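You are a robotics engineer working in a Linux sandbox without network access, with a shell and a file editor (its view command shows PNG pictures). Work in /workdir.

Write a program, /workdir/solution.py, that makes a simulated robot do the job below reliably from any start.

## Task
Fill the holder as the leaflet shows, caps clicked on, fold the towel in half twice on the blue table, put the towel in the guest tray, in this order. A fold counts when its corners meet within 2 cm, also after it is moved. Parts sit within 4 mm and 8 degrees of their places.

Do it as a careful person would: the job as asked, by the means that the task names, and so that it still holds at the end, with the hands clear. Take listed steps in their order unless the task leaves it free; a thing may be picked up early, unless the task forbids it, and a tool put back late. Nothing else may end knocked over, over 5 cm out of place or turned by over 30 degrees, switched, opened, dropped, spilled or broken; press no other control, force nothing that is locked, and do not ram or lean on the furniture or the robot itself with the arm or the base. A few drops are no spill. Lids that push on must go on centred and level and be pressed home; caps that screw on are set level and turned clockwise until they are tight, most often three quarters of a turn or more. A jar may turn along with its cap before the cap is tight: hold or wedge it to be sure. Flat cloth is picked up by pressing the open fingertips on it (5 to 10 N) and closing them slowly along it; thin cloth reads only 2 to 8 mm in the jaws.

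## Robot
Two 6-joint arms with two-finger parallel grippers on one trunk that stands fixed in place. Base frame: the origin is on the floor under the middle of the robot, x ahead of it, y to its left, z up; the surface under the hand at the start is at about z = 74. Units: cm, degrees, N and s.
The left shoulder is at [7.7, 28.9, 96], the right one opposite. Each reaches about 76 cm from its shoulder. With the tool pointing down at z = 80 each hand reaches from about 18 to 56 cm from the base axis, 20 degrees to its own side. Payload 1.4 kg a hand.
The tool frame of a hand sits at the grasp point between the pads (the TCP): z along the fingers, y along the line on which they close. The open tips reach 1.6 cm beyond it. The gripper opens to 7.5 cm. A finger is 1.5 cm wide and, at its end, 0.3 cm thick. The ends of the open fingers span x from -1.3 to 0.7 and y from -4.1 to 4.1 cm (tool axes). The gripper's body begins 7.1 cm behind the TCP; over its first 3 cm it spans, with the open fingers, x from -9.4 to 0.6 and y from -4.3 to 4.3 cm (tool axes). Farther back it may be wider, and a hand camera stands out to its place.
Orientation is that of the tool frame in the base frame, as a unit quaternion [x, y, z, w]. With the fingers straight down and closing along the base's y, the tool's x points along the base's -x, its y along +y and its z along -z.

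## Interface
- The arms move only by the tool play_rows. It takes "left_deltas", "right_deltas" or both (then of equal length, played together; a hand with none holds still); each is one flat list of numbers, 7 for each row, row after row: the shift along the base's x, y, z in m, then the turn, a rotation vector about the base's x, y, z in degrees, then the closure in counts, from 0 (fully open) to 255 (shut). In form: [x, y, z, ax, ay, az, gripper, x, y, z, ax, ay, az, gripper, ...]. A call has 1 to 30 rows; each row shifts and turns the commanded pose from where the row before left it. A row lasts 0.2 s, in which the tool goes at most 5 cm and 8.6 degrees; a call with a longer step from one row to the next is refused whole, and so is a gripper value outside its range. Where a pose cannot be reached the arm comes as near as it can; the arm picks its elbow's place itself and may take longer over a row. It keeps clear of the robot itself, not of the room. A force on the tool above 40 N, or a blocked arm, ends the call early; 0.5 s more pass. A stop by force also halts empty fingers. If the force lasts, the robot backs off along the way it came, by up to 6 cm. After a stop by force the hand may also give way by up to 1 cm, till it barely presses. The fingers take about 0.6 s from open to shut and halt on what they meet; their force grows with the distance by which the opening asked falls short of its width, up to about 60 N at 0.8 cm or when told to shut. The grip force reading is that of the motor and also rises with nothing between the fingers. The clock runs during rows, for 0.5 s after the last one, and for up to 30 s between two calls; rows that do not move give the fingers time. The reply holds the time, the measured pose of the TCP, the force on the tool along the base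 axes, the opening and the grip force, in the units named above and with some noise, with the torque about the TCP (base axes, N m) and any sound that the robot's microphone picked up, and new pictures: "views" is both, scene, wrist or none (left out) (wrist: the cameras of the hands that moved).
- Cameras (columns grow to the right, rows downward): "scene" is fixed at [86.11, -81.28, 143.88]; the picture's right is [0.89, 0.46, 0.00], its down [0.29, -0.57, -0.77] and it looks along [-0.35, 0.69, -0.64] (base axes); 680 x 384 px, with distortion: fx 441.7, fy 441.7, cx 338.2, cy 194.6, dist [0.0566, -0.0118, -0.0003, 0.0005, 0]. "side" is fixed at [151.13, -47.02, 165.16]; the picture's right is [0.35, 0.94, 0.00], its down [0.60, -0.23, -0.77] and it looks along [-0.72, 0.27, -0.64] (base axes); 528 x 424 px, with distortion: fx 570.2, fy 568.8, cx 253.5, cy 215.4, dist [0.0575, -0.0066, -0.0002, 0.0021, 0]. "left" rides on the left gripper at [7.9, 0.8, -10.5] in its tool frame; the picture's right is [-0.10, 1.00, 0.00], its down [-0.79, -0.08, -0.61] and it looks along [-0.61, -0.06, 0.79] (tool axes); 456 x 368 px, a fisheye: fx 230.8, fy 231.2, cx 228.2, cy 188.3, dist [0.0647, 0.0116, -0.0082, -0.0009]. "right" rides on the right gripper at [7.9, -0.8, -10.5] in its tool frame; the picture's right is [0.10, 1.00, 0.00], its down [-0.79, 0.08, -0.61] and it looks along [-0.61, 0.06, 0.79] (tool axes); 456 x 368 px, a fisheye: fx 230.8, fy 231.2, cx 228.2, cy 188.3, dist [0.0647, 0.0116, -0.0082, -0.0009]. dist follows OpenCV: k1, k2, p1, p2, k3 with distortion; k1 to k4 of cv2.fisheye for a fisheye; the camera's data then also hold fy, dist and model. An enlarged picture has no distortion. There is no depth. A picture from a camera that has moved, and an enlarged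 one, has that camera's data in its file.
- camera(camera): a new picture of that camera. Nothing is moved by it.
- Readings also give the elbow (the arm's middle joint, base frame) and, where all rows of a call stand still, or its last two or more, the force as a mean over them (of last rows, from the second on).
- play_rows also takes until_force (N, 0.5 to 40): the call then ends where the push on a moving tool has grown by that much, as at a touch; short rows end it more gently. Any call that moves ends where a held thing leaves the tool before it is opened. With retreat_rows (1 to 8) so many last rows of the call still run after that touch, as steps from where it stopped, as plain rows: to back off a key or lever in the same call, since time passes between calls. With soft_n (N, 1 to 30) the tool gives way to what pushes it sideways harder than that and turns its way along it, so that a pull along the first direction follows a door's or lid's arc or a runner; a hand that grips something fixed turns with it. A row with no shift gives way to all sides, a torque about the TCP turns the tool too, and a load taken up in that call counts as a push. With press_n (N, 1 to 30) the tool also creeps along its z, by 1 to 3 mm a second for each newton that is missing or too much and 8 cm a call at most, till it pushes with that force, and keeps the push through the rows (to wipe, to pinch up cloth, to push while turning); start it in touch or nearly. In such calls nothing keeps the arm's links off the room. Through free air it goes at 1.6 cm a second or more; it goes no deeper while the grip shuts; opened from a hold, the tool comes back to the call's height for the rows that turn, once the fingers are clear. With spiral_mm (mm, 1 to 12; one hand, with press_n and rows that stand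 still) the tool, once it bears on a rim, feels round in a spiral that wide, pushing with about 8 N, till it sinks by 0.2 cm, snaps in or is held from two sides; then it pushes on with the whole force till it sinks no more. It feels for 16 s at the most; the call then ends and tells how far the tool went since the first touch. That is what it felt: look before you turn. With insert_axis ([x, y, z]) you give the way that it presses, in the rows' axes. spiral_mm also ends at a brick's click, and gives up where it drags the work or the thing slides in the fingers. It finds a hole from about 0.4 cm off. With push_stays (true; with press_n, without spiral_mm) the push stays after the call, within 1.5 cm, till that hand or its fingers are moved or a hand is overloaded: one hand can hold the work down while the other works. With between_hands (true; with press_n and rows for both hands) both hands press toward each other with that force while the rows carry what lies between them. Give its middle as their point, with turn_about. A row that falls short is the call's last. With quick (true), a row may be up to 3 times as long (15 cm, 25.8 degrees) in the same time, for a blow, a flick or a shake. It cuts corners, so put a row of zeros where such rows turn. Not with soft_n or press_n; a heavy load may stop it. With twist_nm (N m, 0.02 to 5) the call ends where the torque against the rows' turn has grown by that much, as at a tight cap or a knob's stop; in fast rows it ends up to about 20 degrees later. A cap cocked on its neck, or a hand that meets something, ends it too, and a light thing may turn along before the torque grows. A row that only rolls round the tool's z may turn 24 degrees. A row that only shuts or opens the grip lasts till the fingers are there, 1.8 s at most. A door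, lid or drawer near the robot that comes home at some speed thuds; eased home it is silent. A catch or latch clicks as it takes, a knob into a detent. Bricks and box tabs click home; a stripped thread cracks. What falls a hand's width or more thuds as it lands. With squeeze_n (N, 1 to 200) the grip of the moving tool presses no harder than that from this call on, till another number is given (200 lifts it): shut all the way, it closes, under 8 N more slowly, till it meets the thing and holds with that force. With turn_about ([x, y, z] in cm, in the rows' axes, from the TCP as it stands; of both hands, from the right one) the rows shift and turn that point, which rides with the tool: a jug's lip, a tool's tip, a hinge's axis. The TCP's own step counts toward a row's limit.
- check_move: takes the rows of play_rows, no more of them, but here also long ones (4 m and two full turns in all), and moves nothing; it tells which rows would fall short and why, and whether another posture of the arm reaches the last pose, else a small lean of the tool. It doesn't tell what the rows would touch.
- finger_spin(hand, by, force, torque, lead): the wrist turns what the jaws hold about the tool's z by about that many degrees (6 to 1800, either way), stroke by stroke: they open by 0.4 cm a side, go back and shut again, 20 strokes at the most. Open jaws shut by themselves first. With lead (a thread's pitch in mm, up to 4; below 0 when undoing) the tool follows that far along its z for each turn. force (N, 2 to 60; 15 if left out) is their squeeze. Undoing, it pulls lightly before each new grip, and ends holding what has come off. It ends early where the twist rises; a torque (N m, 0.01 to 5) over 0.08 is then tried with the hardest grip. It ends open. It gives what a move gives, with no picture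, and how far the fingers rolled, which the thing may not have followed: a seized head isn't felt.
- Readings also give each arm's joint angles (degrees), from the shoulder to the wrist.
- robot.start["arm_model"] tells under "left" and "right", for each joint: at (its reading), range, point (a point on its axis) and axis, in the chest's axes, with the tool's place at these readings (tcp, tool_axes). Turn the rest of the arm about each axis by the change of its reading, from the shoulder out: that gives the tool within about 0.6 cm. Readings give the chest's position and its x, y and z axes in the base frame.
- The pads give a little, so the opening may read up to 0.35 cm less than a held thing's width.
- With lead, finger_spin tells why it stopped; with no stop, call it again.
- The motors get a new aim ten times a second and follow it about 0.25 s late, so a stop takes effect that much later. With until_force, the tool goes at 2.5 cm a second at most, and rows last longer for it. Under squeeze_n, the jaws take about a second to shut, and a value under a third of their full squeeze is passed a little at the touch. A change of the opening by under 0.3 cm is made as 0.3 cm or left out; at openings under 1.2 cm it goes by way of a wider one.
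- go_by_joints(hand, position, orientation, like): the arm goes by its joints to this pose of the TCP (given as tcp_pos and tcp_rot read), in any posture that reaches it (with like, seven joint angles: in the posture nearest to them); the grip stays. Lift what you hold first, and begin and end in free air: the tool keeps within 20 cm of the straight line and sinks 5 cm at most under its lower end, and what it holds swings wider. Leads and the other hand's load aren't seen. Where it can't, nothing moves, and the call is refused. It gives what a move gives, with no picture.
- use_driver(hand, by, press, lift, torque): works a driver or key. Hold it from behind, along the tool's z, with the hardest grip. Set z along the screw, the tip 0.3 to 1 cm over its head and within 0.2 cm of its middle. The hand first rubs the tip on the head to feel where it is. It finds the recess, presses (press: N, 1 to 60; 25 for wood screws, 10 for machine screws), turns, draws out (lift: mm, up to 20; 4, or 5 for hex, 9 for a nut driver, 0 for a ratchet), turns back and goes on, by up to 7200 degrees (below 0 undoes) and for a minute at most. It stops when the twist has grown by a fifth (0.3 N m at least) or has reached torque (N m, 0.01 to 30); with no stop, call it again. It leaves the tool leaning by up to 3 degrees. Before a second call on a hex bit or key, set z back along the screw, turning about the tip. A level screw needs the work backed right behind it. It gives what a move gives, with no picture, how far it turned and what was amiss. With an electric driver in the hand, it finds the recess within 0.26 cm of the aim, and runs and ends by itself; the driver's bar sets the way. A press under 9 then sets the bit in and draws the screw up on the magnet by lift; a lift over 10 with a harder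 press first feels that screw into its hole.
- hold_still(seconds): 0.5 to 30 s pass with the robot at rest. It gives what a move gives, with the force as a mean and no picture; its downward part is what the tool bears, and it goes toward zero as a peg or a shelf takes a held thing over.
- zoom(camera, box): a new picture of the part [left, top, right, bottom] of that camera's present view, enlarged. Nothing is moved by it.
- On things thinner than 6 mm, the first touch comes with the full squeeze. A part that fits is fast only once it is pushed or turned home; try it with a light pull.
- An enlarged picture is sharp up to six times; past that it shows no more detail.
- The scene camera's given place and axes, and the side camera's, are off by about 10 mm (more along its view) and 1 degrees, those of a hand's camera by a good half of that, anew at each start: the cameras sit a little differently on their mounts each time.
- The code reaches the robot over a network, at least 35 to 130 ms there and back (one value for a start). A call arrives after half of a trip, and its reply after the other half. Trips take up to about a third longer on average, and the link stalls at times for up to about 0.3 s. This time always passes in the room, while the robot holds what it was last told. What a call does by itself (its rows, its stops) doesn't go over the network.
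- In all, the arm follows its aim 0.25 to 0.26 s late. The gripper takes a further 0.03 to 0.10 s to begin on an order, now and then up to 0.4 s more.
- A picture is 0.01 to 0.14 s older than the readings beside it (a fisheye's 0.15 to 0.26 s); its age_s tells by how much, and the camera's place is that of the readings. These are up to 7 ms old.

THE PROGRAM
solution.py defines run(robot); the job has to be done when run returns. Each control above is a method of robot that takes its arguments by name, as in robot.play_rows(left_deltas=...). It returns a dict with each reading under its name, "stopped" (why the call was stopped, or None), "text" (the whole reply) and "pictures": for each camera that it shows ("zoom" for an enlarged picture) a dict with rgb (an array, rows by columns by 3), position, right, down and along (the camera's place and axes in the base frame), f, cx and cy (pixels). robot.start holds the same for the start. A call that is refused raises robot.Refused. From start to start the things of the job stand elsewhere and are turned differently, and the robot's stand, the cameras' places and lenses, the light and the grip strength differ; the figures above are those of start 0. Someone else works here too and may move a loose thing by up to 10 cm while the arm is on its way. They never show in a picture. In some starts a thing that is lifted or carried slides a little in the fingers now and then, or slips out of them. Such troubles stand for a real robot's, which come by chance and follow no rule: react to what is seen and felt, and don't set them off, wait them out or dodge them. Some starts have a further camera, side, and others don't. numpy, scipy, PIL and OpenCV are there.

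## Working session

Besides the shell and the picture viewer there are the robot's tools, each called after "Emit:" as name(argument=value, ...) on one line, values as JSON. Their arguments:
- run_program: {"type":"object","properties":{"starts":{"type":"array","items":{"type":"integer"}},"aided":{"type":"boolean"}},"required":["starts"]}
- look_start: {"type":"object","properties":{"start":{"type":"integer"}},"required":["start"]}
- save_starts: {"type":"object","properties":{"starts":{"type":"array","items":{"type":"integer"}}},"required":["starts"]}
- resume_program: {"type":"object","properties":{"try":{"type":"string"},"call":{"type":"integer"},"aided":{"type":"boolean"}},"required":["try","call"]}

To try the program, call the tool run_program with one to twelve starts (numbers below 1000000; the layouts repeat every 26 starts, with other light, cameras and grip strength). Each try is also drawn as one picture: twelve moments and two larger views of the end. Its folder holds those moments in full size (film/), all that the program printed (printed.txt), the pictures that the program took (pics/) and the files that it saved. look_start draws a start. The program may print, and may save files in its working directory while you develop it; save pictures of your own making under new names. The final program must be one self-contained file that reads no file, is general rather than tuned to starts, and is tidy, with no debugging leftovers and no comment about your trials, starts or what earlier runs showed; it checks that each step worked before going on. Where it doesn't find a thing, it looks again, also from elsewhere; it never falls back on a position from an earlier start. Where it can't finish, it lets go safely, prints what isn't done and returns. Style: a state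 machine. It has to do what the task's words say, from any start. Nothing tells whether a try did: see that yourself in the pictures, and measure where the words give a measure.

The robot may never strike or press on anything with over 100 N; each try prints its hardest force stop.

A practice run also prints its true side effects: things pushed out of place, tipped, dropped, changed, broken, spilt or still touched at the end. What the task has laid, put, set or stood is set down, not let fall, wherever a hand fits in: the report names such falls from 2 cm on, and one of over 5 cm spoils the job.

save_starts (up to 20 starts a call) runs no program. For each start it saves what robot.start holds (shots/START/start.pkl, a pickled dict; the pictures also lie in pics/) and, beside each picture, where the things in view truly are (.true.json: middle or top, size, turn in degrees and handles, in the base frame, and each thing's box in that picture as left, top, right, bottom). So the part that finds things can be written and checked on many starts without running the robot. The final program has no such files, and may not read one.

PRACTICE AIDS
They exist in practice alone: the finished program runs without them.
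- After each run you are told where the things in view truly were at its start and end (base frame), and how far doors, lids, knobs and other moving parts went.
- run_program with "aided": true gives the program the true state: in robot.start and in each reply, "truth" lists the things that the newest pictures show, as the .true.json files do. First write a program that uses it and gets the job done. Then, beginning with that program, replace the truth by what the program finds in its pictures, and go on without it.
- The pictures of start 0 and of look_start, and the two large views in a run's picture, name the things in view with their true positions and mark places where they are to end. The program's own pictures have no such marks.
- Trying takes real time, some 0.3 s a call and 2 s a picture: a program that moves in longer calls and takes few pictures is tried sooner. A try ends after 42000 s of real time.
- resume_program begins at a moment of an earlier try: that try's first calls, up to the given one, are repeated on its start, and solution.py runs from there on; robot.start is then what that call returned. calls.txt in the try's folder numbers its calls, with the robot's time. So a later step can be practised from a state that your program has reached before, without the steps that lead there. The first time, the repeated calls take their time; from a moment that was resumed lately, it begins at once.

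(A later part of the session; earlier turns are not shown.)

```bash
cd /workdir && cat src/c_calibration.py && sed -n 1,200p src/d_scene.py
```

```text
# ---------------------------------------------------------------------------------------------
# Calibration: the errors of arms and cameras and the places of things, fitted to all pictures
# ---------------------------------------------------------------------------------------------

FINGERTIPS = np.array([[0.35, -4.04, 1.65], [0.35, 4.04, 1.65]])


class Calibration:
    """A bundle adjustment over the unknowns of each arm, each fixed camera and each landmark."""

    JOINTS, SAG, BASE, MOUNT, DRIFT = slice(0, 6), slice(6, 8), slice(8, 14), slice(14, 20), slice(20, 26)
    ARM_SIGMA = ([1.5, 1.5, 1.5, 3.5, 3.5, 3.5] + [0.04, 0.3] + [1.2, 1.2, 1.2, 0.6, 0.6, 0.01]
                 + [0.5, 0.5, 1.2] + [0.6] * 3 + [0.05] * 3 + [0.15] * 3)
    ARM_MEAN = [0] * 6 + [0.06, 0.35] + [0, 0, 0, 0, -0.5, 0] + [0] * 12
    SAG_OF_JOINT = np.array([[0, 1, 1, 0, 0, 0], [0, 0, 0, 1, 1, 0]], float)

    def __init__(self):
        self.values, self.means, self.sigmas = np.zeros(0), np.zeros(0), np.zeros(0)
        self.covariance = np.zeros((0, 0))
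        self.linkages = {hand: Linkage(hand) for hand in HANDS}
        self.blocks = {hand: self.add_unknowns(self.ARM_MEAN, self.ARM_SIGMA) for hand in HANDS}
        self.shots = {}
        self.bearings = []
        self.lights = {hand: [] for hand in HANDS}
        self.mounts, self.tips = {}, {}

    def add_unknowns(self, means, sigmas):
        old = len(self.values)
        self.values, self.means = np.r_[self.values, means], np.r_[self.means, means]
        self.sigmas = np.r_[self.sigmas, sigmas]
        covariance = np.diag(self.sigmas ** 2)
        covariance[:old, :old] = self.covariance
        self.covariance = covariance
        return np.arange(old, len(self.values))

    def add_landmark(self, x, y, yaw=0.0, sigma=30.0, yaw_sigma=30.0):
        return self.add_unknowns([x, y, yaw], [sigma, sigma, yaw_sigma])

    def landmark(self, mark, z=TABLE_Z):
        return flat_pose(*self.values[mark], z)

    def add_shot(self, camera, view, angles=None):
        """Notes a picture; sightings that follow belong to it."""
        if camera not in self.blocks:
            self.blocks[camera] = self.add_unknowns([0] * 6, [1.0, 1.0, 1.5, 1.0, 1.0, 1.0])
        if camera in HANDS:
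            linkage = self.linkages[camera]
            shot = (inverse(linkage.tool(angles)) @ view.given, angles, linkage.torques(angles))
            self.values[self.blocks[camera][self.DRIFT]] = 0
        else:
            shot = (view.given,)
        self.shots.setdefault(camera, []).append(shot)
        view.camera, view.shot = camera, len(self.shots[camera]) - 1
        self.aim(view)

    def aim(self, view):
        view.pose = self.cameras(view.camera)[0][view.shot]

    def add_fingertips(self, view, tool):
        """The open fingertips show where the camera truly sits on the hand."""
        lights = self.lights[view.camera]
        if len(lights) < 12:
            lights.append(view.image.max(-1) / view.blue[2])
            guesses = view.project(carry(view.pose @ inverse(view.given) @ tool, FINGERTIPS))
            pixels = [fingertip(lights, guess) for guess in guesses]
            found = len(lights) > 2 and all(pixel is not None for pixel in pixels)
            if found and all(np.ptp(pixels - guesses, axis=0) < (28, 6)):
                self.mounts[view.camera], self.tips[view.camera] = inverse(tool) @ view.given, view.bearing(pixels)

    def add_bearing(self, view, mark, offset, point, spread):
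        """Notes that a point of a landmark was seen toward this point, as sharply as the spread says."""
        pixel = view.project(point)
        bearing = view.bearing(pixel)
        per_pixel = np.linalg.pinv((view.bearing(pixel + np.eye(2) * 0.5) - bearing).T * 2)
        noise = np.linalg.inv(spread + 1e-3 * np.eye(2)) * 1.5 + np.eye(2) * (0.25 ** 2 + (0.03 * view.scale(point)) ** 2)
        weight = np.linalg.inv(np.linalg.cholesky(noise)) @ per_pixel @ (np.eye(3) - np.outer(bearing, bearing))
        self.bearings.append((view.camera, view.shot, mark, np.asarray(offset, float), weight))

    def base_error(self, hand):
        base = shift(self.linkages[hand].base)
        return base @ twist(self.values[self.blocks[hand][self.BASE]]) @ inverse(base)

    def joint_errors(self, hand, torques):
        values = self.values[self.blocks[hand]]
        return values[self.JOINTS] + values[self.SAG] @ self.SAG_OF_JOINT * torques

    def true_links(self, hand, angles):
        linkage = self.linkages[hand]
        return self.base_error(hand) @ linkage.links(angles + self.joint_errors(hand, linkage.torques(angles)))

    def angles_for(self, hand, pose):
        """The joint readings at which the tool truly has this pose, and the slack that they leave."""
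        linkage = self.linkages[hand]
        true, stretch = linkage.solve(inverse(self.base_error(hand)) @ pose)
        angles = true - self.joint_errors(hand, linkage.torques(true))
        return angles, np.minimum(np.minimum(linkage.slack(angles), linkage.slack(true) + 2), 3 * stretch)

    def cameras(self, camera):
        """Poses of all shots of a camera, and their motion (shift, spin) for each of its unknowns."""
        values = self.values[self.blocks[camera]]
        columns = [np.array(column) for column in zip(*self.shots[camera])]

        def hinges(axes, points):
            return np.radians(np.concatenate([np.cross(points, axes), axes + 0 * points], -1))

        def free(poses):
            axes = np.swapaxes(poses[..., :3, :3], -1, -2)
            return np.concatenate([np.concatenate([axes, 0 * axes], -1), hinges(axes, place(poses)[..., None, :])], -2)

        if camera not in HANDS:
            poses = columns[0] @ twist(values)
            return poses, free(poses)
        mounts, angles, torques = columns
        linkage = self.linkages[camera]
        links = self.base_error(camera) @ linkage.links(angles + self.joint_errors(camera, torques))
        poses = links[:, 6] @ mounts @ twist(values[self.MOUNT])
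        poses[-1] = poses[-1] @ twist(values[self.DRIFT])
        joints = hinges(linkage.joint_axes(links), place(links)[:, :6])
        base = np.broadcast_to(free(shift(linkage.base + values[self.BASE][:3])), joints.shape)
        newest = (np.arange(len(poses)) == len(poses) - 1)[:, None, None]
        sag = self.SAG_OF_JOINT @ (joints * torques[..., None])
        return poses, np.concatenate([joints, sag, base, free(poses), free(poses) * newest], 1)

    def sight_lines(self, camera, shots, marks, offsets):
        """Points as seen from the camera (base axes), their slopes for all unknowns, and its poses."""
        poses, motions = (array[shots] for array in self.cameras(camera))
        x, y, yaw = self.values[marks].T
        arms = (turn(2, yaw)[:, :3, :3] @ offsets[..., None])[..., 0]
        points = arms + np.c_[x, y, 0 * x]
        slopes, rows = np.zeros((len(points), 3, len(self.values))), np.arange(len(points))
        moved = motions[..., :3] + np.cross(motions[..., 3:], points[:, None])
        slopes[:, :, self.blocks[camera]] = -np.swapaxes(moved, 1, 2)
        slopes[rows, 0, marks[:, 0]] = slopes[rows, 1, marks[:, 1]] = 1
        slopes[rows, :, marks[:, 2]] = np.radians(np.cross(UP, arms))
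        return points - place(poses), slopes, poses

    def doubt(self, view, mark, offset):
        """Covariance of a landmark's point across the line of sight of this picture."""
        lines, slopes, _ = self.sight_lines(view.camera, [view.shot], mark[None], np.array([offset], float))
        across = np.eye(3) - np.outer(unit(lines[0]), unit(lines[0]))
        return across @ slopes[0] @ self.covariance @ slopes[0].T @ across

    def tip_misses(self, hand, mount):
        local = carry(inverse(self.mounts[hand] @ twist(mount)), FINGERTIPS)
        return (unit(local) - self.tips[hand]).ravel() / 0.002

    def solve(self, rounds=2):
        for remaining in range(rounds, 0, -1):
            normal, pull = np.diag(self.sigmas ** -2), (self.means - self.values) / self.sigmas ** 2
            for camera in self.shots:
                seen = [bearing[1:] for bearing in self.bearings if bearing[0] == camera]
                if not seen:
                    continue
                shots, marks, offsets, weights = (np.array(column) for column in zip(*seen))
                lines, slopes, poses = self.sight_lines(camera, shots, marks, offsets)
                weights = weights @ np.swapaxes(poses[:, :3, :3], 1, 2) / norm(lines)[:, None, None]
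                misses = (weights @ lines[..., None])[..., 0]
                trust = (1 + (norm(misses) / (2.5 * 3 ** max(remaining - 2, 0))) ** 2) ** -0.5
                slopes = (weights @ slopes * trust[:, None, None]).reshape(-1, len(self.values))
                normal += slopes.T @ slopes
                pull -= slopes.T @ (misses * trust[:, None]).ravel()
            for hand in self.mounts:
                block = self.blocks[hand][self.MOUNT]
                misses = self.tip_misses(hand, self.values[block])
                slopes = np.array([self.tip_misses(hand, self.values[block] + nudge) - misses
                                   for nudge in np.eye(6) * 1e-3]).T / 1e-3
                normal[np.ix_(block, block)] += slopes.T @ slopes
                pull[block] -= slopes.T @ misses
            self.covariance = np.linalg.inv(normal)
            self.values = self.values + self.covariance @ pull


# ---------------------------------------------------------------------------------------------
# The scene: what stands where
# ---------------------------------------------------------------------------------------------

HOLDER_HALF = np.array([14.3, 3.0])
HOLDER_TOP = TABLE_Z + 2.4
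SEAT_Z = TABLE_Z + 0.8
HOLES = np.outer(np.arange(-2, 3) * 5.6, [1, 0, 0])
PALE = {WHITE: 1.0, OTHER: 1.0}
PLATE = np.r_[grid([-13.8, -8.4, -2.8, 2.8, 8.4, 13.8], [-2.4, -1.2, 0, 1.2, 2.4])]
HOLDER_PLAN = [((HOLES[k] + CIRCLE[::3] * 1.9)[:, :2], {**dict.fromkeys(RING_COLOURS[k], 0.05), k: 0.12})
               for k in BOTTLES]
HOLDER_PLAN += [(PLATE, {WHITE: 0.25, OTHER: 0.25, TABLE: -0.15}),
                (np.r_[grid(np.arange(-12, 13, 3), [-5.5, 5.5]), grid([-16.5, 16.5], [-2, 0, 2])],
                 {TABLE: 0.15, YELLOW: 0.1, WHITE: -0.1})]

TRAY_HALF = np.array([10.0, 13.5])
TRAY_Z = TABLE_Z + 1.6
TRAY_RIM = np.r_[grid([-1, 1], np.linspace(-0.8, 0.8, 7)), grid(np.linspace(-0.8, 0.8, 7), [-1, 1])]
TRAY_PLAN = [(np.concatenate([TRAY_RIM * (TRAY_HALF - inward) for inward in (0.2, 0.9, 2)]),
              {BROWN: 0.5, ORANGE: 0.5, TABLE: -0.5}),
             (np.concatenate([TRAY_RIM * (TRAY_HALF + outward) for outward in (0.6, 1.3, 2, 2.8)]),
              {BROWN: -0.3, ORANGE: -0.3, TABLE: 0.4, YELLOW: 0.2})]
# The leaflet leans back from its foot, which lies along its own x.
LEAFLET_PLAN = [(grid(np.linspace(-19, 19, 14), [1, 2]), {WHITE: 0.3, OTHER: 0.2, TABLE: -0.3}),
                (grid([-19.8, 19.8], [0.6, 1.2]), {WHITE: 0.2, OTHER: 0.15, TABLE: -0.2}),
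                (grid(np.linspace(-19, 19, 14), [-0.8]), {TABLE: 0.3}),
                (grid([-22.2, 22.2], [0.6, 1.2]), {TABLE: 0.2})]
# The table lies on the +y side of its near edge.
EDGE_PLAN = [(grid(np.linspace(-30, 30, 21), [0.7, 2]), {TABLE: 0.5}),
             (grid(np.linspace(-30, 30, 21), [-0.7, -2]), {TABLE: -0.5, WHITE: 0.5, OTHER: 0.5})]


def box_gap(pose, low, high, points):
    """Signed distance of points from a box given in the axes of a pose."""
    local = carry(inverse(pose), points)
    beyond = np.maximum(np.subtract(low, local), np.subtract(local, high))
    return norm(np.maximum(beyond, 0)) + np.minimum(beyond.max(-1), 0)


def post_gap(centre, radius, top, points):
    aside, above = norm(points[..., :2] - centre[:2]) - radius, points[..., 2] - top
    return np.hypot(np.maximum(aside, 0), np.maximum(above, 0)) + np.minimum(np.maximum(aside, above), 0)


def leaflet_gap(pose, points, half_width=21.0):
    before_face = carry(inverse(pose), points) @ [0, -0.9, 0.43]
    return np.maximum(box_gap(pose, (-half_width, 0, -5), (half_width, 19.5, 26.5), points), before_face)


def body_gap(points):
    """Distance of points from the robot's beam, its mast and the feet of its arms."""
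    gap = box_gap(np.eye(4), (-9, -43.3, 78), (16.3, 43.3, 86.2), points)
    for centre, radius, top in (((0, 0), 4.5, 200), ((6.5, 30), 5.4, 103), ((6.5, -30), 5.4, 103)):
        gap = np.minimum(gap, post_gap(np.array(centre), radius, top, points))
    return gap


class Thing:
    """A bottle or a cap that rests on the table or, once seated, stands in the holder."""

    def __init__(self, kind, mark, support, attitude):
        self.kind, self.mark, self.support, self.attitude = kind, mark, support, attitude
        self.seated = self.capped = False
        self.failures = self.checks = self.votes = 0

    @property
    def known(self):
        """Whether it has been seen well enough to be gripped; a fallen cap or shaker must have shown an end."""
        return self.support > 1.2 and (self.votes > 0 or self.attitude != 90 or self.kind not in (CAP, PURPLE))

    @property
    def z(self):
        return SEAT_Z if self.seated else TABLE_Z

    @property
    def local(self):
        """Its pose in the axes of its landmark."""
        return resting(self.kind, UP * self.z, 0, self.attitude)

    @property
    def offset(self):
        """The point of its landmark by which it is followed."""
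        return carry(self.local, 6.2 * UP if self.seated else middle_of(self.kind))

    @property
    def size(self):
        """Radius and height of a post that encloses it."""
        if self.attitude == 90:
            return (1.5, 2.5) if self.kind == CAP else (3.8, 3.2)
        return (1.25, 1.7) if self.kind == CAP else (1.6, 8.0 if self.capped else 7.2)

    @property
    def shape(self):
        if not self.seated:
            return shape_of(self.kind)
        body = (((1.6, 3.8),) + (SHAKER if self.kind == PURPLE else BODY)[2:], (self.kind,), 4.0)
        top = (tuple((r, z + 6.2) for r, z in LID) if self.capped else NECK, (WHITE,), -1)
        return [body] if self.kind == PURPLE else [body, top]


class Scene:
    """Keeps track of the holder, the bottles and the caps in every picture that is taken."""

    def __init__(self):
        self.calibration = Calibration()
        self.things = []
        self.holder_mark = None
        self.holder_support = 0.0
        self.blues = {}
        self.table = self.leaflet = self.tray = None
        self.heap = np.zeros((0, 3))
        self.cells = grid(np.arange(0, 85, 2.5), np.arange(-55, 85, 2.5), [TABLE_Z])
        self.searched = np.zeros(len(self.cells), bool)
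        self.sought, self.last_known = BOTTLES + (CAP,), {}

    @property
    def holder(self):
        return self.calibration.landmark(self.holder_mark)

    def hole(self, kind):
        return at_height(carry(self.holder, HOLES[kind]), SEAT_Z)

    def foot(self, thing):
        return at_height(self.calibration.values[thing.mark], thing.z)

    def heading(self, thing):
        return self.calibration.values[thing.mark][2]

    def pose(self, thing):
        return self.calibration.landmark(thing.mark, 0) @ thing.local

    def loose(self, kind):
        """The things of a kind that rest on the table and have been seen well, best first."""
        things = [thing for thing in self.things if thing.kind == kind and not thing.seated and thing.known]
        return sorted(things, key=lambda thing: -thing.support)[:4 if kind == CAP else 1]

    def seated(self, kind):
        return next((thing for thing in self.things if thing.kind == kind and thing.seated), None)

    def add(self, kind, foot, support, sigma=30.0, heading=0.0, attitude=0):
        if attitude == -90:
            heading, attitude = heading + 180, 90
        self.things.append(Thing(kind, self.calibration.add_landmark(*foot[:2], heading, sigma, 10), support, attitude))
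        return self.things[-1]

    def renew(self, thing, foot, sigma):
        thing.mark = self.calibration.add_landmark(*foot[:2], self.heading(thing), sigma, 10)

    def reverse(self, thing):
        """The thing's ends have been mistaken for each other."""
        if thing.attitude == 90:
            thing.mark = self.calibration.add_landmark(*self.foot(thing)[:2], self.heading(thing) + 180, 0.3, 8)
        else:
            thing.attitude = 180 - thing.attitude
        thing.votes = 1

    def renew_holder(self, plan=None, sigma=0.25):
        """From now on the holder, with all that is in it, may stand a little (or quite) elsewhere."""
        old = self.holder
        plan = self.calibration.values[self.holder_mark] if plan is None else plan
        self.holder_mark = self.calibration.add_landmark(*plan, sigma, 4 * sigma)
        for thing in self.things:
            if thing.seated:
                self.renew(thing, carry(self.holder @ inverse(old), self.foot(thing)), sigma)

    def fixture_gap(self, points, hollow=False):
        """Distance from the holder, the leaflet and the tray; of a hollow tray only the rim counts."""
        if self.holder_mark is None:
            return np.full(np.shape(points)[:-1], 99.0)
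        gap = box_gap(self.holder, np.r_[-HOLDER_HALF, -5], np.r_[HOLDER_HALF, 2.4], points)
        if self.tray is not None:
            tray = box_gap(self.tray, np.r_[-TRAY_HALF, -5], np.r_[TRAY_HALF, 2.8], points)
            gap = np.minimum(gap, np.hypot(tray.clip(0), self.within_tray(points).clip(0)) if hollow else tray)
        if self.leaflet is not None:
            gap = np.minimum(gap, leaflet_gap(self.leaflet, points))
        return gap

    def within_tray(self, points):
        """How far points lie in from the tray's rim."""
        return (TRAY_HALF - 0.6 - abs(carry(inverse(self.tray), points)[..., :2])).min(-1)

    def gap(self, points, skip=(), hollow=False):
        """Distance from everything on the table but the towel; an unseen leaflet is taken to be wide and near."""
        gap = self.fixture_gap(points, hollow)
        if self.leaflet is None and self.holder_mark is not None:
            gap = np.minimum(gap, leaflet_gap(self.holder @ shift([0, 4, 0]), points, 36.0))
        for thing in self.things:
            if thing not in skip and thing.support > 0.45:
                radius, height = thing.size
                gap = np.minimum(gap, post_gap(self.foot(thing), radius, thing.z + height, points))
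        return gap

    def heap_gap(self, points):
        """Distance of points from the crumpled towel."""
        if not len(self.heap):
            return np.full(np.shape(points)[:-1], 99.0)
        return cKDTree(self.heap).query(points, distance_upper_bound=8)[0].clip(0, 8) - 0.8

    def inset(self, points):
```

```bash
cd /workdir && sed -n 200,460p src/d_scene.py; cat rp.py
```

```text
    def inset(self, points):
        """How far points lie in from the table's near edge."""
        return carry(inverse(self.table), points)[..., 1]

    def find_fixtures(self, views):
        """Finds the table's near edge, the leaflet, the tray and the crumpled towel in these pictures."""
        for view in views:
            self.calibration.aim(view)
        holder, yaw = self.holder, self.calibration.values[self.holder_mark][2]
        plan, score = match_plan(views, TABLE_Z, EDGE_PLAN, carry(holder, [0, -32, 0]), 10, yaw + np.arange(-30, 31, 1.5))
        if score > 0.6:
            self.table = flat_pose(*plan)
        plan, score = match_plan(views, TABLE_Z, LEAFLET_PLAN, carry(holder, [0, 12, 0]), 20, yaw + np.arange(-20, 21, 2))
        if score > 0.55:
            self.leaflet = flat_pose(*plan)
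        self.find_tray(views, carry(holder, [25, -10, 0]), 30)
        self.find_heap(views)

    def find_heap(self, views):
        cells = carry(self.holder, grid(np.arange(-55, 40, 1.5), np.arange(-36, 12, 1.5), np.arange(0.5, 9, 1.5)))
        labels = np.array([view.label_at(cells) for view in views])
        seen, yellow = (labels < DARK).sum(0), (labels == YELLOW).sum(0)
        self.heap = cells[(yellow >= np.maximum(2, 0.6 * seen)) & ((labels == TABLE).sum(0) <= 0.08 * seen)]

    def find_tray(self, views, around, reach):
        plan, _ = match_plan(views, TRAY_Z, TRAY_PLAN, around, reach, np.arange(-90, 90, 5), 0.8)
        plan, score = match_plan(views, TRAY_Z, TRAY_PLAN, plan, 2, plan[2] + np.arange(-5, 6), 0.3)
        if score > 0.3:
            self.tray = flat_pose(*plan)
        return score > 0.3

    def tray_moved(self, views):
        """Where bare table shows in the tray's place, the tray is looked for anew."""
        rim = carry(self.tray, np.c_[TRAY_RIM * (TRAY_HALF - 1.8), np.full(len(TRAY_RIM), TRAY_Z - TABLE_Z)])
        moved = max(np.sum(view.label_at(rim) == TABLE) for view in views) > 3
        return moved and self.find_tray(views, place(self.tray), 14)

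    def view(self, camera, picture, angles=None):
        view = View(picture, self.blues.get(camera))
        self.blues.setdefault(camera, view.blue)
        self.calibration.add_shot(camera, view, angles)
        return view

    def observe(self, view, covers=()):
        """Takes in a picture. The covers are outlines of what the hands hold."""
        sightings = [sighting for kind in self.sought for sighting in detect(view, kind, kind in self.last_known)
                     if not any(inside(hull, sighting.pixel[None], 2)[0] for hull in covers)]
        self.lock_on(view, sightings)
        seen = self.track(view, covers)
        if self.holder_mark is None or self.holder_gone(view):
            self.search_holder(view)
        for thing in seen:
            if thing.votes < 0 and not thing.seated:
                self.reverse(thing)
        self.forget_missing(view, seen)
        self.add_new(view, sightings)
        if view.camera in HANDS:
            near = norm(self.cells - view.eye) < 42
            self.searched |= near & (view.label_at(self.cells) == TABLE) & (view.label_at(self.cells + UP) == TABLE)
        return seen

    def lose(self, thing, point):
        """A thing is no longer where it was."""
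        if thing in self.things:
            self.things.remove(thing)
        self.search_anew(thing.kind, point)

    def search_anew(self, kind, point):
        self.last_known[kind] = at_height(point, TABLE_Z)
        self.searched &= norm(self.cells - self.last_known[kind]) > 22

    def place_to_search(self, kind):
        """A doubtful sighting of a missing thing, else the nearest part of the table not yet seen bare."""
        for thing in self.things:
            if thing.kind == kind and not thing.seated and not thing.known and thing.checks < 1 + 2 * thing.support:
                thing.checks += 1
                return self.foot(thing) + middle_of(kind)
        usual = carry(self.holder, [-18, -16, 0])
        cells = self.cells + UP
        free = ~self.searched & (self.inset(cells) > 1) & (self.gap(cells) > 1) & (self.heap_gap(cells) > 0.5)
        free &= (carry(inverse(self.holder), cells)[:, 1] < 25) & (body_gap(cells + 7 * UP) > -4)
        if not free.any():
            return None
        crowd = np.array([len(near) for near in cKDTree(cells[free]).query_ball_point(cells[free], 6)])
        best = cells[free][np.argmin(norm(cells[free] - self.last_known.get(kind, usual)) - 0.5 * crowd)]
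        self.searched |= norm(cells - best) < 4
        return best

    def sigma(self, view, mark, offset):
        return np.sqrt(np.trace(self.calibration.doubt(view, mark, offset)))

    def candidates(self, view, sighting):
        """The known things that a sighting could be."""
        ray, matches = view.ray(sighting.pixel), []
        for thing in self.things:
            if thing.kind == sighting.kind and thing.attitude % 180 == sighting.attitude:
                line = carry(self.pose(thing), middle_of(thing.kind)) - view.eye
                miss = line - ray * norm(line)
                doubt = self.calibration.doubt(view, thing.mark, thing.offset) + 0.3 ** 2 * np.eye(3)
                if miss @ np.linalg.solve(doubt, miss) < 14:
                    matches.append(thing)
        return matches

    def lock_on(self, view, sightings):
        """While the camera's pose is in doubt, bottles, holder and caps settle it roughly in turn."""
        calibration, count = self.calibration, len(self.calibration.bearings)
        for kinds in (BOTTLES, (), (CAP,)):
            before = len(calibration.bearings)
            for sighting in sightings:
                matches = self.candidates(view, sighting) if sighting.kind in kinds else []
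                for thing in matches if len(matches) == 1 else []:
                    if not thing.seated and self.sigma(view, thing.mark, thing.offset) > 0.25:
                        spread = 3 * sighting.quality * np.eye(2)
                        calibration.add_bearing(view, thing.mark, thing.offset, sighting.point(view), spread)
            if not kinds and self.holder_mark is not None:
                self.lock_on_holder(view)
            if len(calibration.bearings) > before:
                calibration.solve(4)
                calibration.aim(view)
        del calibration.bearings[count:]

    def lock_on_holder(self, view):
        sigma = self.sigma(view, self.holder_mark, UP * HOLDER_TOP)
        if sigma > 0.25:
            x, y, yaw = self.calibration.values[self.holder_mark]
            plan, score = match_plan([view], HOLDER_TOP, HOLDER_PLAN, (x, y), min(2 + 4 * sigma, 12),
                                     yaw + np.arange(-8, 9, 2), 0.35)
            if score > 0.55:
                for hole in HOLES[::4]:
                    self.calibration.add_bearing(view, self.holder_mark, hole + UP * HOLDER_TOP,
                                                 carry(flat_pose(*plan, HOLDER_TOP), hole), np.eye(2))

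    def fit_things(self, view, covers):
        hulls = {thing: hulls_of(view, thing.shape, self.pose(thing))
                 for thing in self.things if thing.support > 1.2}
        fits = []
        for thing in self.things:
            foot = self.foot(thing)
            if view.label_at(at_height(foot, thing.offset[2])) == UNSEEN or norm(foot - view.eye) < 5:
                continue
            nearer = [hull for other in hulls if norm(self.foot(other) - view.eye) < norm(foot - view.eye)
                      for hull in hulls[other]]
            pose, quality, spread = spot(view, thing.shape, self.pose(thing), 0.6, nearer + list(covers))
            firmness = np.linalg.eigvalsh(spread)[0]
            if firmness > 2.5 and quality > (0.3 if thing.seated else 0.36 if firmness > 5.5 else 0.6):
                thing.votes = min(thing.votes + end_vote(view, thing.kind, pose), 2)
                for along in (-2, 2) if thing.attitude == 90 else (0,):
                    offset = thing.offset + (along, 0, 0)
                    fits.append((thing, offset, carry(pose @ inverse(thing.local), offset), spread))
        if self.holder_mark is not None:
            covers = list(covers) + [hull for parts in hulls.values() for hull in parts]
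            for kind in BOTTLES:
                centre = at_height(self.hole(kind), HOLDER_TOP)
                if view.scale(centre) * unit(view.eye - centre)[2] > 2.2:
                    pose, quality, spread = spot(view, [(RING, RING_COLOURS[kind], -1)], shift(centre), 0.6, covers)
                    if quality > 0.65 and np.linalg.eigvalsh(spread)[0] > 3:
                        fits.append((None, HOLES[kind] + UP * HOLDER_TOP, place(pose), spread))
        return fits

    def track(self, view, covers):
        """Fits each known outline where it is expected. What has shifted gets a new landmark."""
        calibration, count = self.calibration, len(self.calibration.bearings)
        fits = [(thing, offset, view.project(point), spread)
                for thing, offset, point, spread in self.fit_things(view, covers)]
        for second_go in (False, True):
            del calibration.bearings[count:]
            for thing, offset, pixel, spread in fits:
                mark = thing.mark if thing else self.holder_mark
                point = view.eye + view.ray(pixel) * norm(carry(calibration.landmark(mark, 0), offset) - view.eye)
                calibration.add_bearing(view, mark, offset, point, spread)
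            calibration.solve()
            calibration.aim(view)
            if second_go or not self.renew_shifted(view, fits):
                break
        seen = list(dict.fromkeys(fit[0] for fit in fits if fit[0]))
        for thing in seen:
            thing.support += 0.8
        self.holder_support += sum(fit[0] is None for fit in fits)
        return seen

    def renew_shifted(self, view, fits):
        rings_off, renewed = [], False
        for thing, offset, pixel, spread in fits:
            point = carry(self.calibration.landmark(thing.mark if thing else self.holder_mark, 0), offset)
            off = norm(view.project(point) - pixel) > 1.5 + 0.22 * view.scale(point)
            if thing is None:
                rings_off.append(off)
            elif thing.seated and norm(self.foot(thing) - self.hole(thing.kind)) > 0.7:
                self.renew(thing, self.hole(thing.kind), 0.2)
                renewed = True
            elif off and np.linalg.eigvalsh(spread)[0] > 8:
                self.renew(thing, self.foot(thing), 0.25 if thing.seated else 1.0)
                renewed = True
        if sum(rings_off) > max(1, len(rings_off) / 2):
            self.renew_holder(sigma=1.0)
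            renewed = True
        return renewed

    def share(self, view, thing, colours):
        """How much of a thing's core shows these colours."""
        core = solid(shape_of(thing.kind)[0][0]) * 0.6 + middle_of(thing.kind) * 0.4
        return np.isin(view.label_at(carry(self.pose(thing), core)), colours).mean()

    def shows(self, view, thing):
        return thing in view.seen or self.share(view, thing, shape_of(thing.kind)[0][1]) > 0.9

    def absent(self, views, bottle):
        """Whether the pictures show the place of a seated bottle's shoulder without its colour."""
        foot = self.foot(bottle)
        labels = np.array([view.label_at(foot + 5.6 * UP + 1.3 * CIRCLE) for view in views])
        return np.sum(labels < DARK) > 30 and np.sum(labels == bottle.kind) < 3

    def forget_missing(self, view, seen):
        for thing in list(self.things):
            if thing not in seen and not thing.seated:
                bare = self.share(view, thing, TABLE) > 0.6 and self.sigma(view, thing.mark, thing.offset) < 1.0
                if bare and thing.support > 1.2:
                    self.lose(thing, self.foot(thing))
                elif bare or (thing.support < 1.2 and self.fixture_gap(self.foot(thing) + UP) < 0):
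                    self.things.remove(thing)

    def add_new(self, view, sightings):
        for sighting in sightings:
            kind, point = sighting.kind, sighting.point(view)
            rivals = [thing for thing in self.things if kind in (CAP, thing.kind)
                      and (thing.support > 1.2 or thing.kind != kind or thing.attitude == sighting.attitude)]
            hulls = [hull for thing in rivals for hull in hulls_of(view, thing.shape, self.pose(thing))]
            if self.holder_mark is not None:
                corners = grid(*np.outer(HOLDER_HALF, [-1, 1]), [0, 2.4])
                hulls.append(view.hull(carry(self.holder, corners)))
            if self.candidates(view, sighting) or any(inside(hull, sighting.pixel[None])[0] for hull in hulls):
                continue
            if self.leaflet is not None and leaflet_gap(self.leaflet, np.linspace(point, view.eye, 40)).min() < 0:
                continue
            thing = self.add(kind, point, sighting.quality, 30.0, sighting.heading, sighting.attitude)
            self.calibration.add_bearing(view, thing.mark, thing.offset, point, sighting.spread * sighting.quality)
        self.calibration.solve(1)

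    def holder_gone(self, view):
        labels = view.label(view.project(carry(self.holder, np.c_[PLATE * (1, 0.6), np.full(len(PLATE), 2.4)])))
        return np.sum(labels == TABLE) > 6 and self.sigma(view, self.holder_mark, UP * HOLDER_TOP) < 0.7

    def search_holder(self, view):
        if self.holder_mark is None or self.holder_support < 4:
            plan, _ = match_plan([view], HOLDER_TOP, HOLDER_PLAN, (52, 5), 36, np.arange(-180, 180, 4), 0.5)
        else:
            x, y, yaw = self.calibration.values[self.holder_mark]
            plan, _ = match_plan([view], HOLDER_TOP, HOLDER_PLAN, (x, y), 14, yaw + np.arange(-48, 49, 4), 0.5)
        plan, score = match_plan([view], HOLDER_TOP, HOLDER_PLAN, plan, 1.5, plan[2] + np.arange(-3, 3.5, 1), 0.2)
        if score < 0.6:
            return
        if self.holder_mark is None:
            self.holder_mark = self.calibration.add_landmark(*plan)
        else:
            self.renew_holder(plan, 1.0)
        for hole in HOLES[::4]:
            self.calibration.add_bearing(view, self.holder_mark, hole + UP * HOLDER_TOP,
                                         carry(flat_pose(*plan, HOLDER_TOP), hole), 0.5 * np.eye(2))
        self.calibration.solve()


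"""offline replay helpers"""
import pickle,glob,os,sys
import core
from core import *
import lay
np.set_printoptions(precision=2,suppress=True,linewidth=200,legacy='1.25')
class Un(pickle.Unpickler):
    def find_class(self,m,n): return getattr(core,n) if hasattr(core,n) and 'numpy' not in m and m!='builtins' else super().find_class(m,n)
def snap(run,n): return Un(open(f'runs/{run}/snap/{n:03d}.pkl','rb')).load()[0]
def calls(run):
    C=pickle.load(open(f'runs/{run}/calls.pkl','rb'))
    n0=int(open(f'runs/{run}/log.txt').read().split('call ')[1].split()[0])
    return {n0+i+1:c for i,c in enumerate(C)}
def picture(run,C,n):
    (cam,p),=C[n][2]['pictures'].items(); p=dict(p); p['rgb']=cv2.imread(f'runs/{run}/my/{n:03d}_{cam}.png')[...,::-1].copy(); return cam,p
def start(run):
    f=f'runs/{run}/start.pkl'
    return pickle.load(open(f,'rb')) if os.path.exists(f) else lay.start(int(run.split('start')[1]))
class Fake:
    class Refused(Exception): pass
    def __init__(s,run): s.start=start(run)
def draw(view,pts,col=(255,0,0),img=None,z=2):
    if img is None: img=cv2.resize(np.clip(view.image,0,255).astype(np.uint8),None,fx=z,fy=z,interpolation=cv2.INTER_CUBIC)
    for p in view.project(np.reshape(pts,(-1,3))):
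        if np.isfinite(p).all() and abs(p).max()<5000: cv2.circle(img,tuple(np.round((p+.5)*z-.5).astype(int).tolist()),1,col,-1)
    return img
def show(imgs,cols=3,f='v/a.png'):
    h=max(i.shape[0] for i in imgs); w=max(i.shape[1] for i in imgs); rows=-(-len(imgs)//cols)
    M=np.zeros((rows*h,min(cols,len(imgs))*w,3),np.uint8)
    for k,i in enumerate(imgs): M[k//cols*h:k//cols*h+i.shape[0],k%cols*w:k%cols*w+i.shape[1]]=i
    cv2.imwrite(f,M[...,::-1])
COL=np.array([(0,200,0),(255,128,0),(0,0,255),(255,100,170),(150,60,220),(255,255,255),(70,100,140),(230,200,30),(120,70,30),(150,150,150),(0,0,0),(60,0,0)],np.uint8)
def survey_views(run,job,last=30):
    S=start(run); C=calls(run); cal=job.scene.calibration; cnt={}; out=[]
    for cam,p in list(S['pictures'].items())+[picture(run,C,n) for n in C if n<=last and C[n][0]=='camera']:
        v=View(p,job.scene.blues.get(cam)); v.camera=cam; v.shot=cnt[cam]=cnt.get(cam,-1)+1; cal.aim(v); out.append(v)
    return out
def top(v,c,z,r=24,cell=.2):
    ax=np.arange(-r,r,cell); P=grid(ax+c[0],ax+c[1],[z]).reshape(len(ax),len(ax),3)[::-1,::-1]
    return v.sample(v.image,v.project(P)).astype(np.uint8).copy(),COL[v.label_at(P)]
```

```bash
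cd /workdir; ls; cat lay.py; ls shots | tr '\n' ' '
```

```text
FILM
__pycache__
base.py
build.py
cal1.py
cal2.py
cal_obs.pkl
colstat.py
core.py
cs.py
cy.py
dev.py
e1.py
ed.py
f1.py
f2.py
ft.py
ft2.py
go1
hdr.py
lay.py
lg
lk.py
log.txt
lw
map.py
mj.py
mjall
mk.py
mock.py
mock2.py
mont.py
ms.py
mv.py
old_g_towel.py
p1.py
p10.py
p11.py
p12.py
p13.py
p2.py
p3.py
p4.py
p5.py
p6.py
p7.py
p8.py
p9.py
pf.py
pics
q1.py
q10.py
q11.py
q12.py
q2.py
q3.py
q4.py
q5.py
q6.py
q7.py
q8.py
q9.py
resume.txt
rp.py
runs
s1.py
s10.py
s11.py
s12.py
s13.py
s14.py
s15.py
s16.py
s17.py
s18.py
s19.py
s2.py
s20.py
s21.py
s22.py
s23.py
s24.py
s3.py
s4.py
s5.py
s6.py
s7.py
s8.py
s9.py
see.py
sh1
shots
solution.py
src
src_016
src_058
src_061
st.py
start0
t1.py
t2.py
tb.py
tb2.py
tb3.py
tl
tr.py
tw.py
v
variants.txt
vw.py
wh.py
x1.py
x2.py
x_fold1.py
x_transfer.py
xh.py
xv.py
import json,glob,pickle,numpy as np
def things(s):
    out={}
    caps=[]
    for f in glob.glob(f'shots/{s}/pics/*.true.json'):
        for t in json.load(open(f))['things']:
            if t['name']=='bottle cap':
                if not any(np.allclose(t['centre'],c['centre']) for c in caps): caps.append(t)
            else: out[t['name']]=t
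    out['caps']=caps
    return out
def start(s): return pickle.load(open(f'shots/{s}/start.pkl','rb'))
0 1 10 11 12 13 14 15 16 17 18 19 2 20 21 22 23 24 25 3 4 5 6 7 8 9 
```

Emit:
save_starts(starts=[165])

```text
shots/165: start.pkl, pics/000_scene.true.json, pics/000_right.true.json, pics/000_left.true.json, pics/000_side.true.json
```

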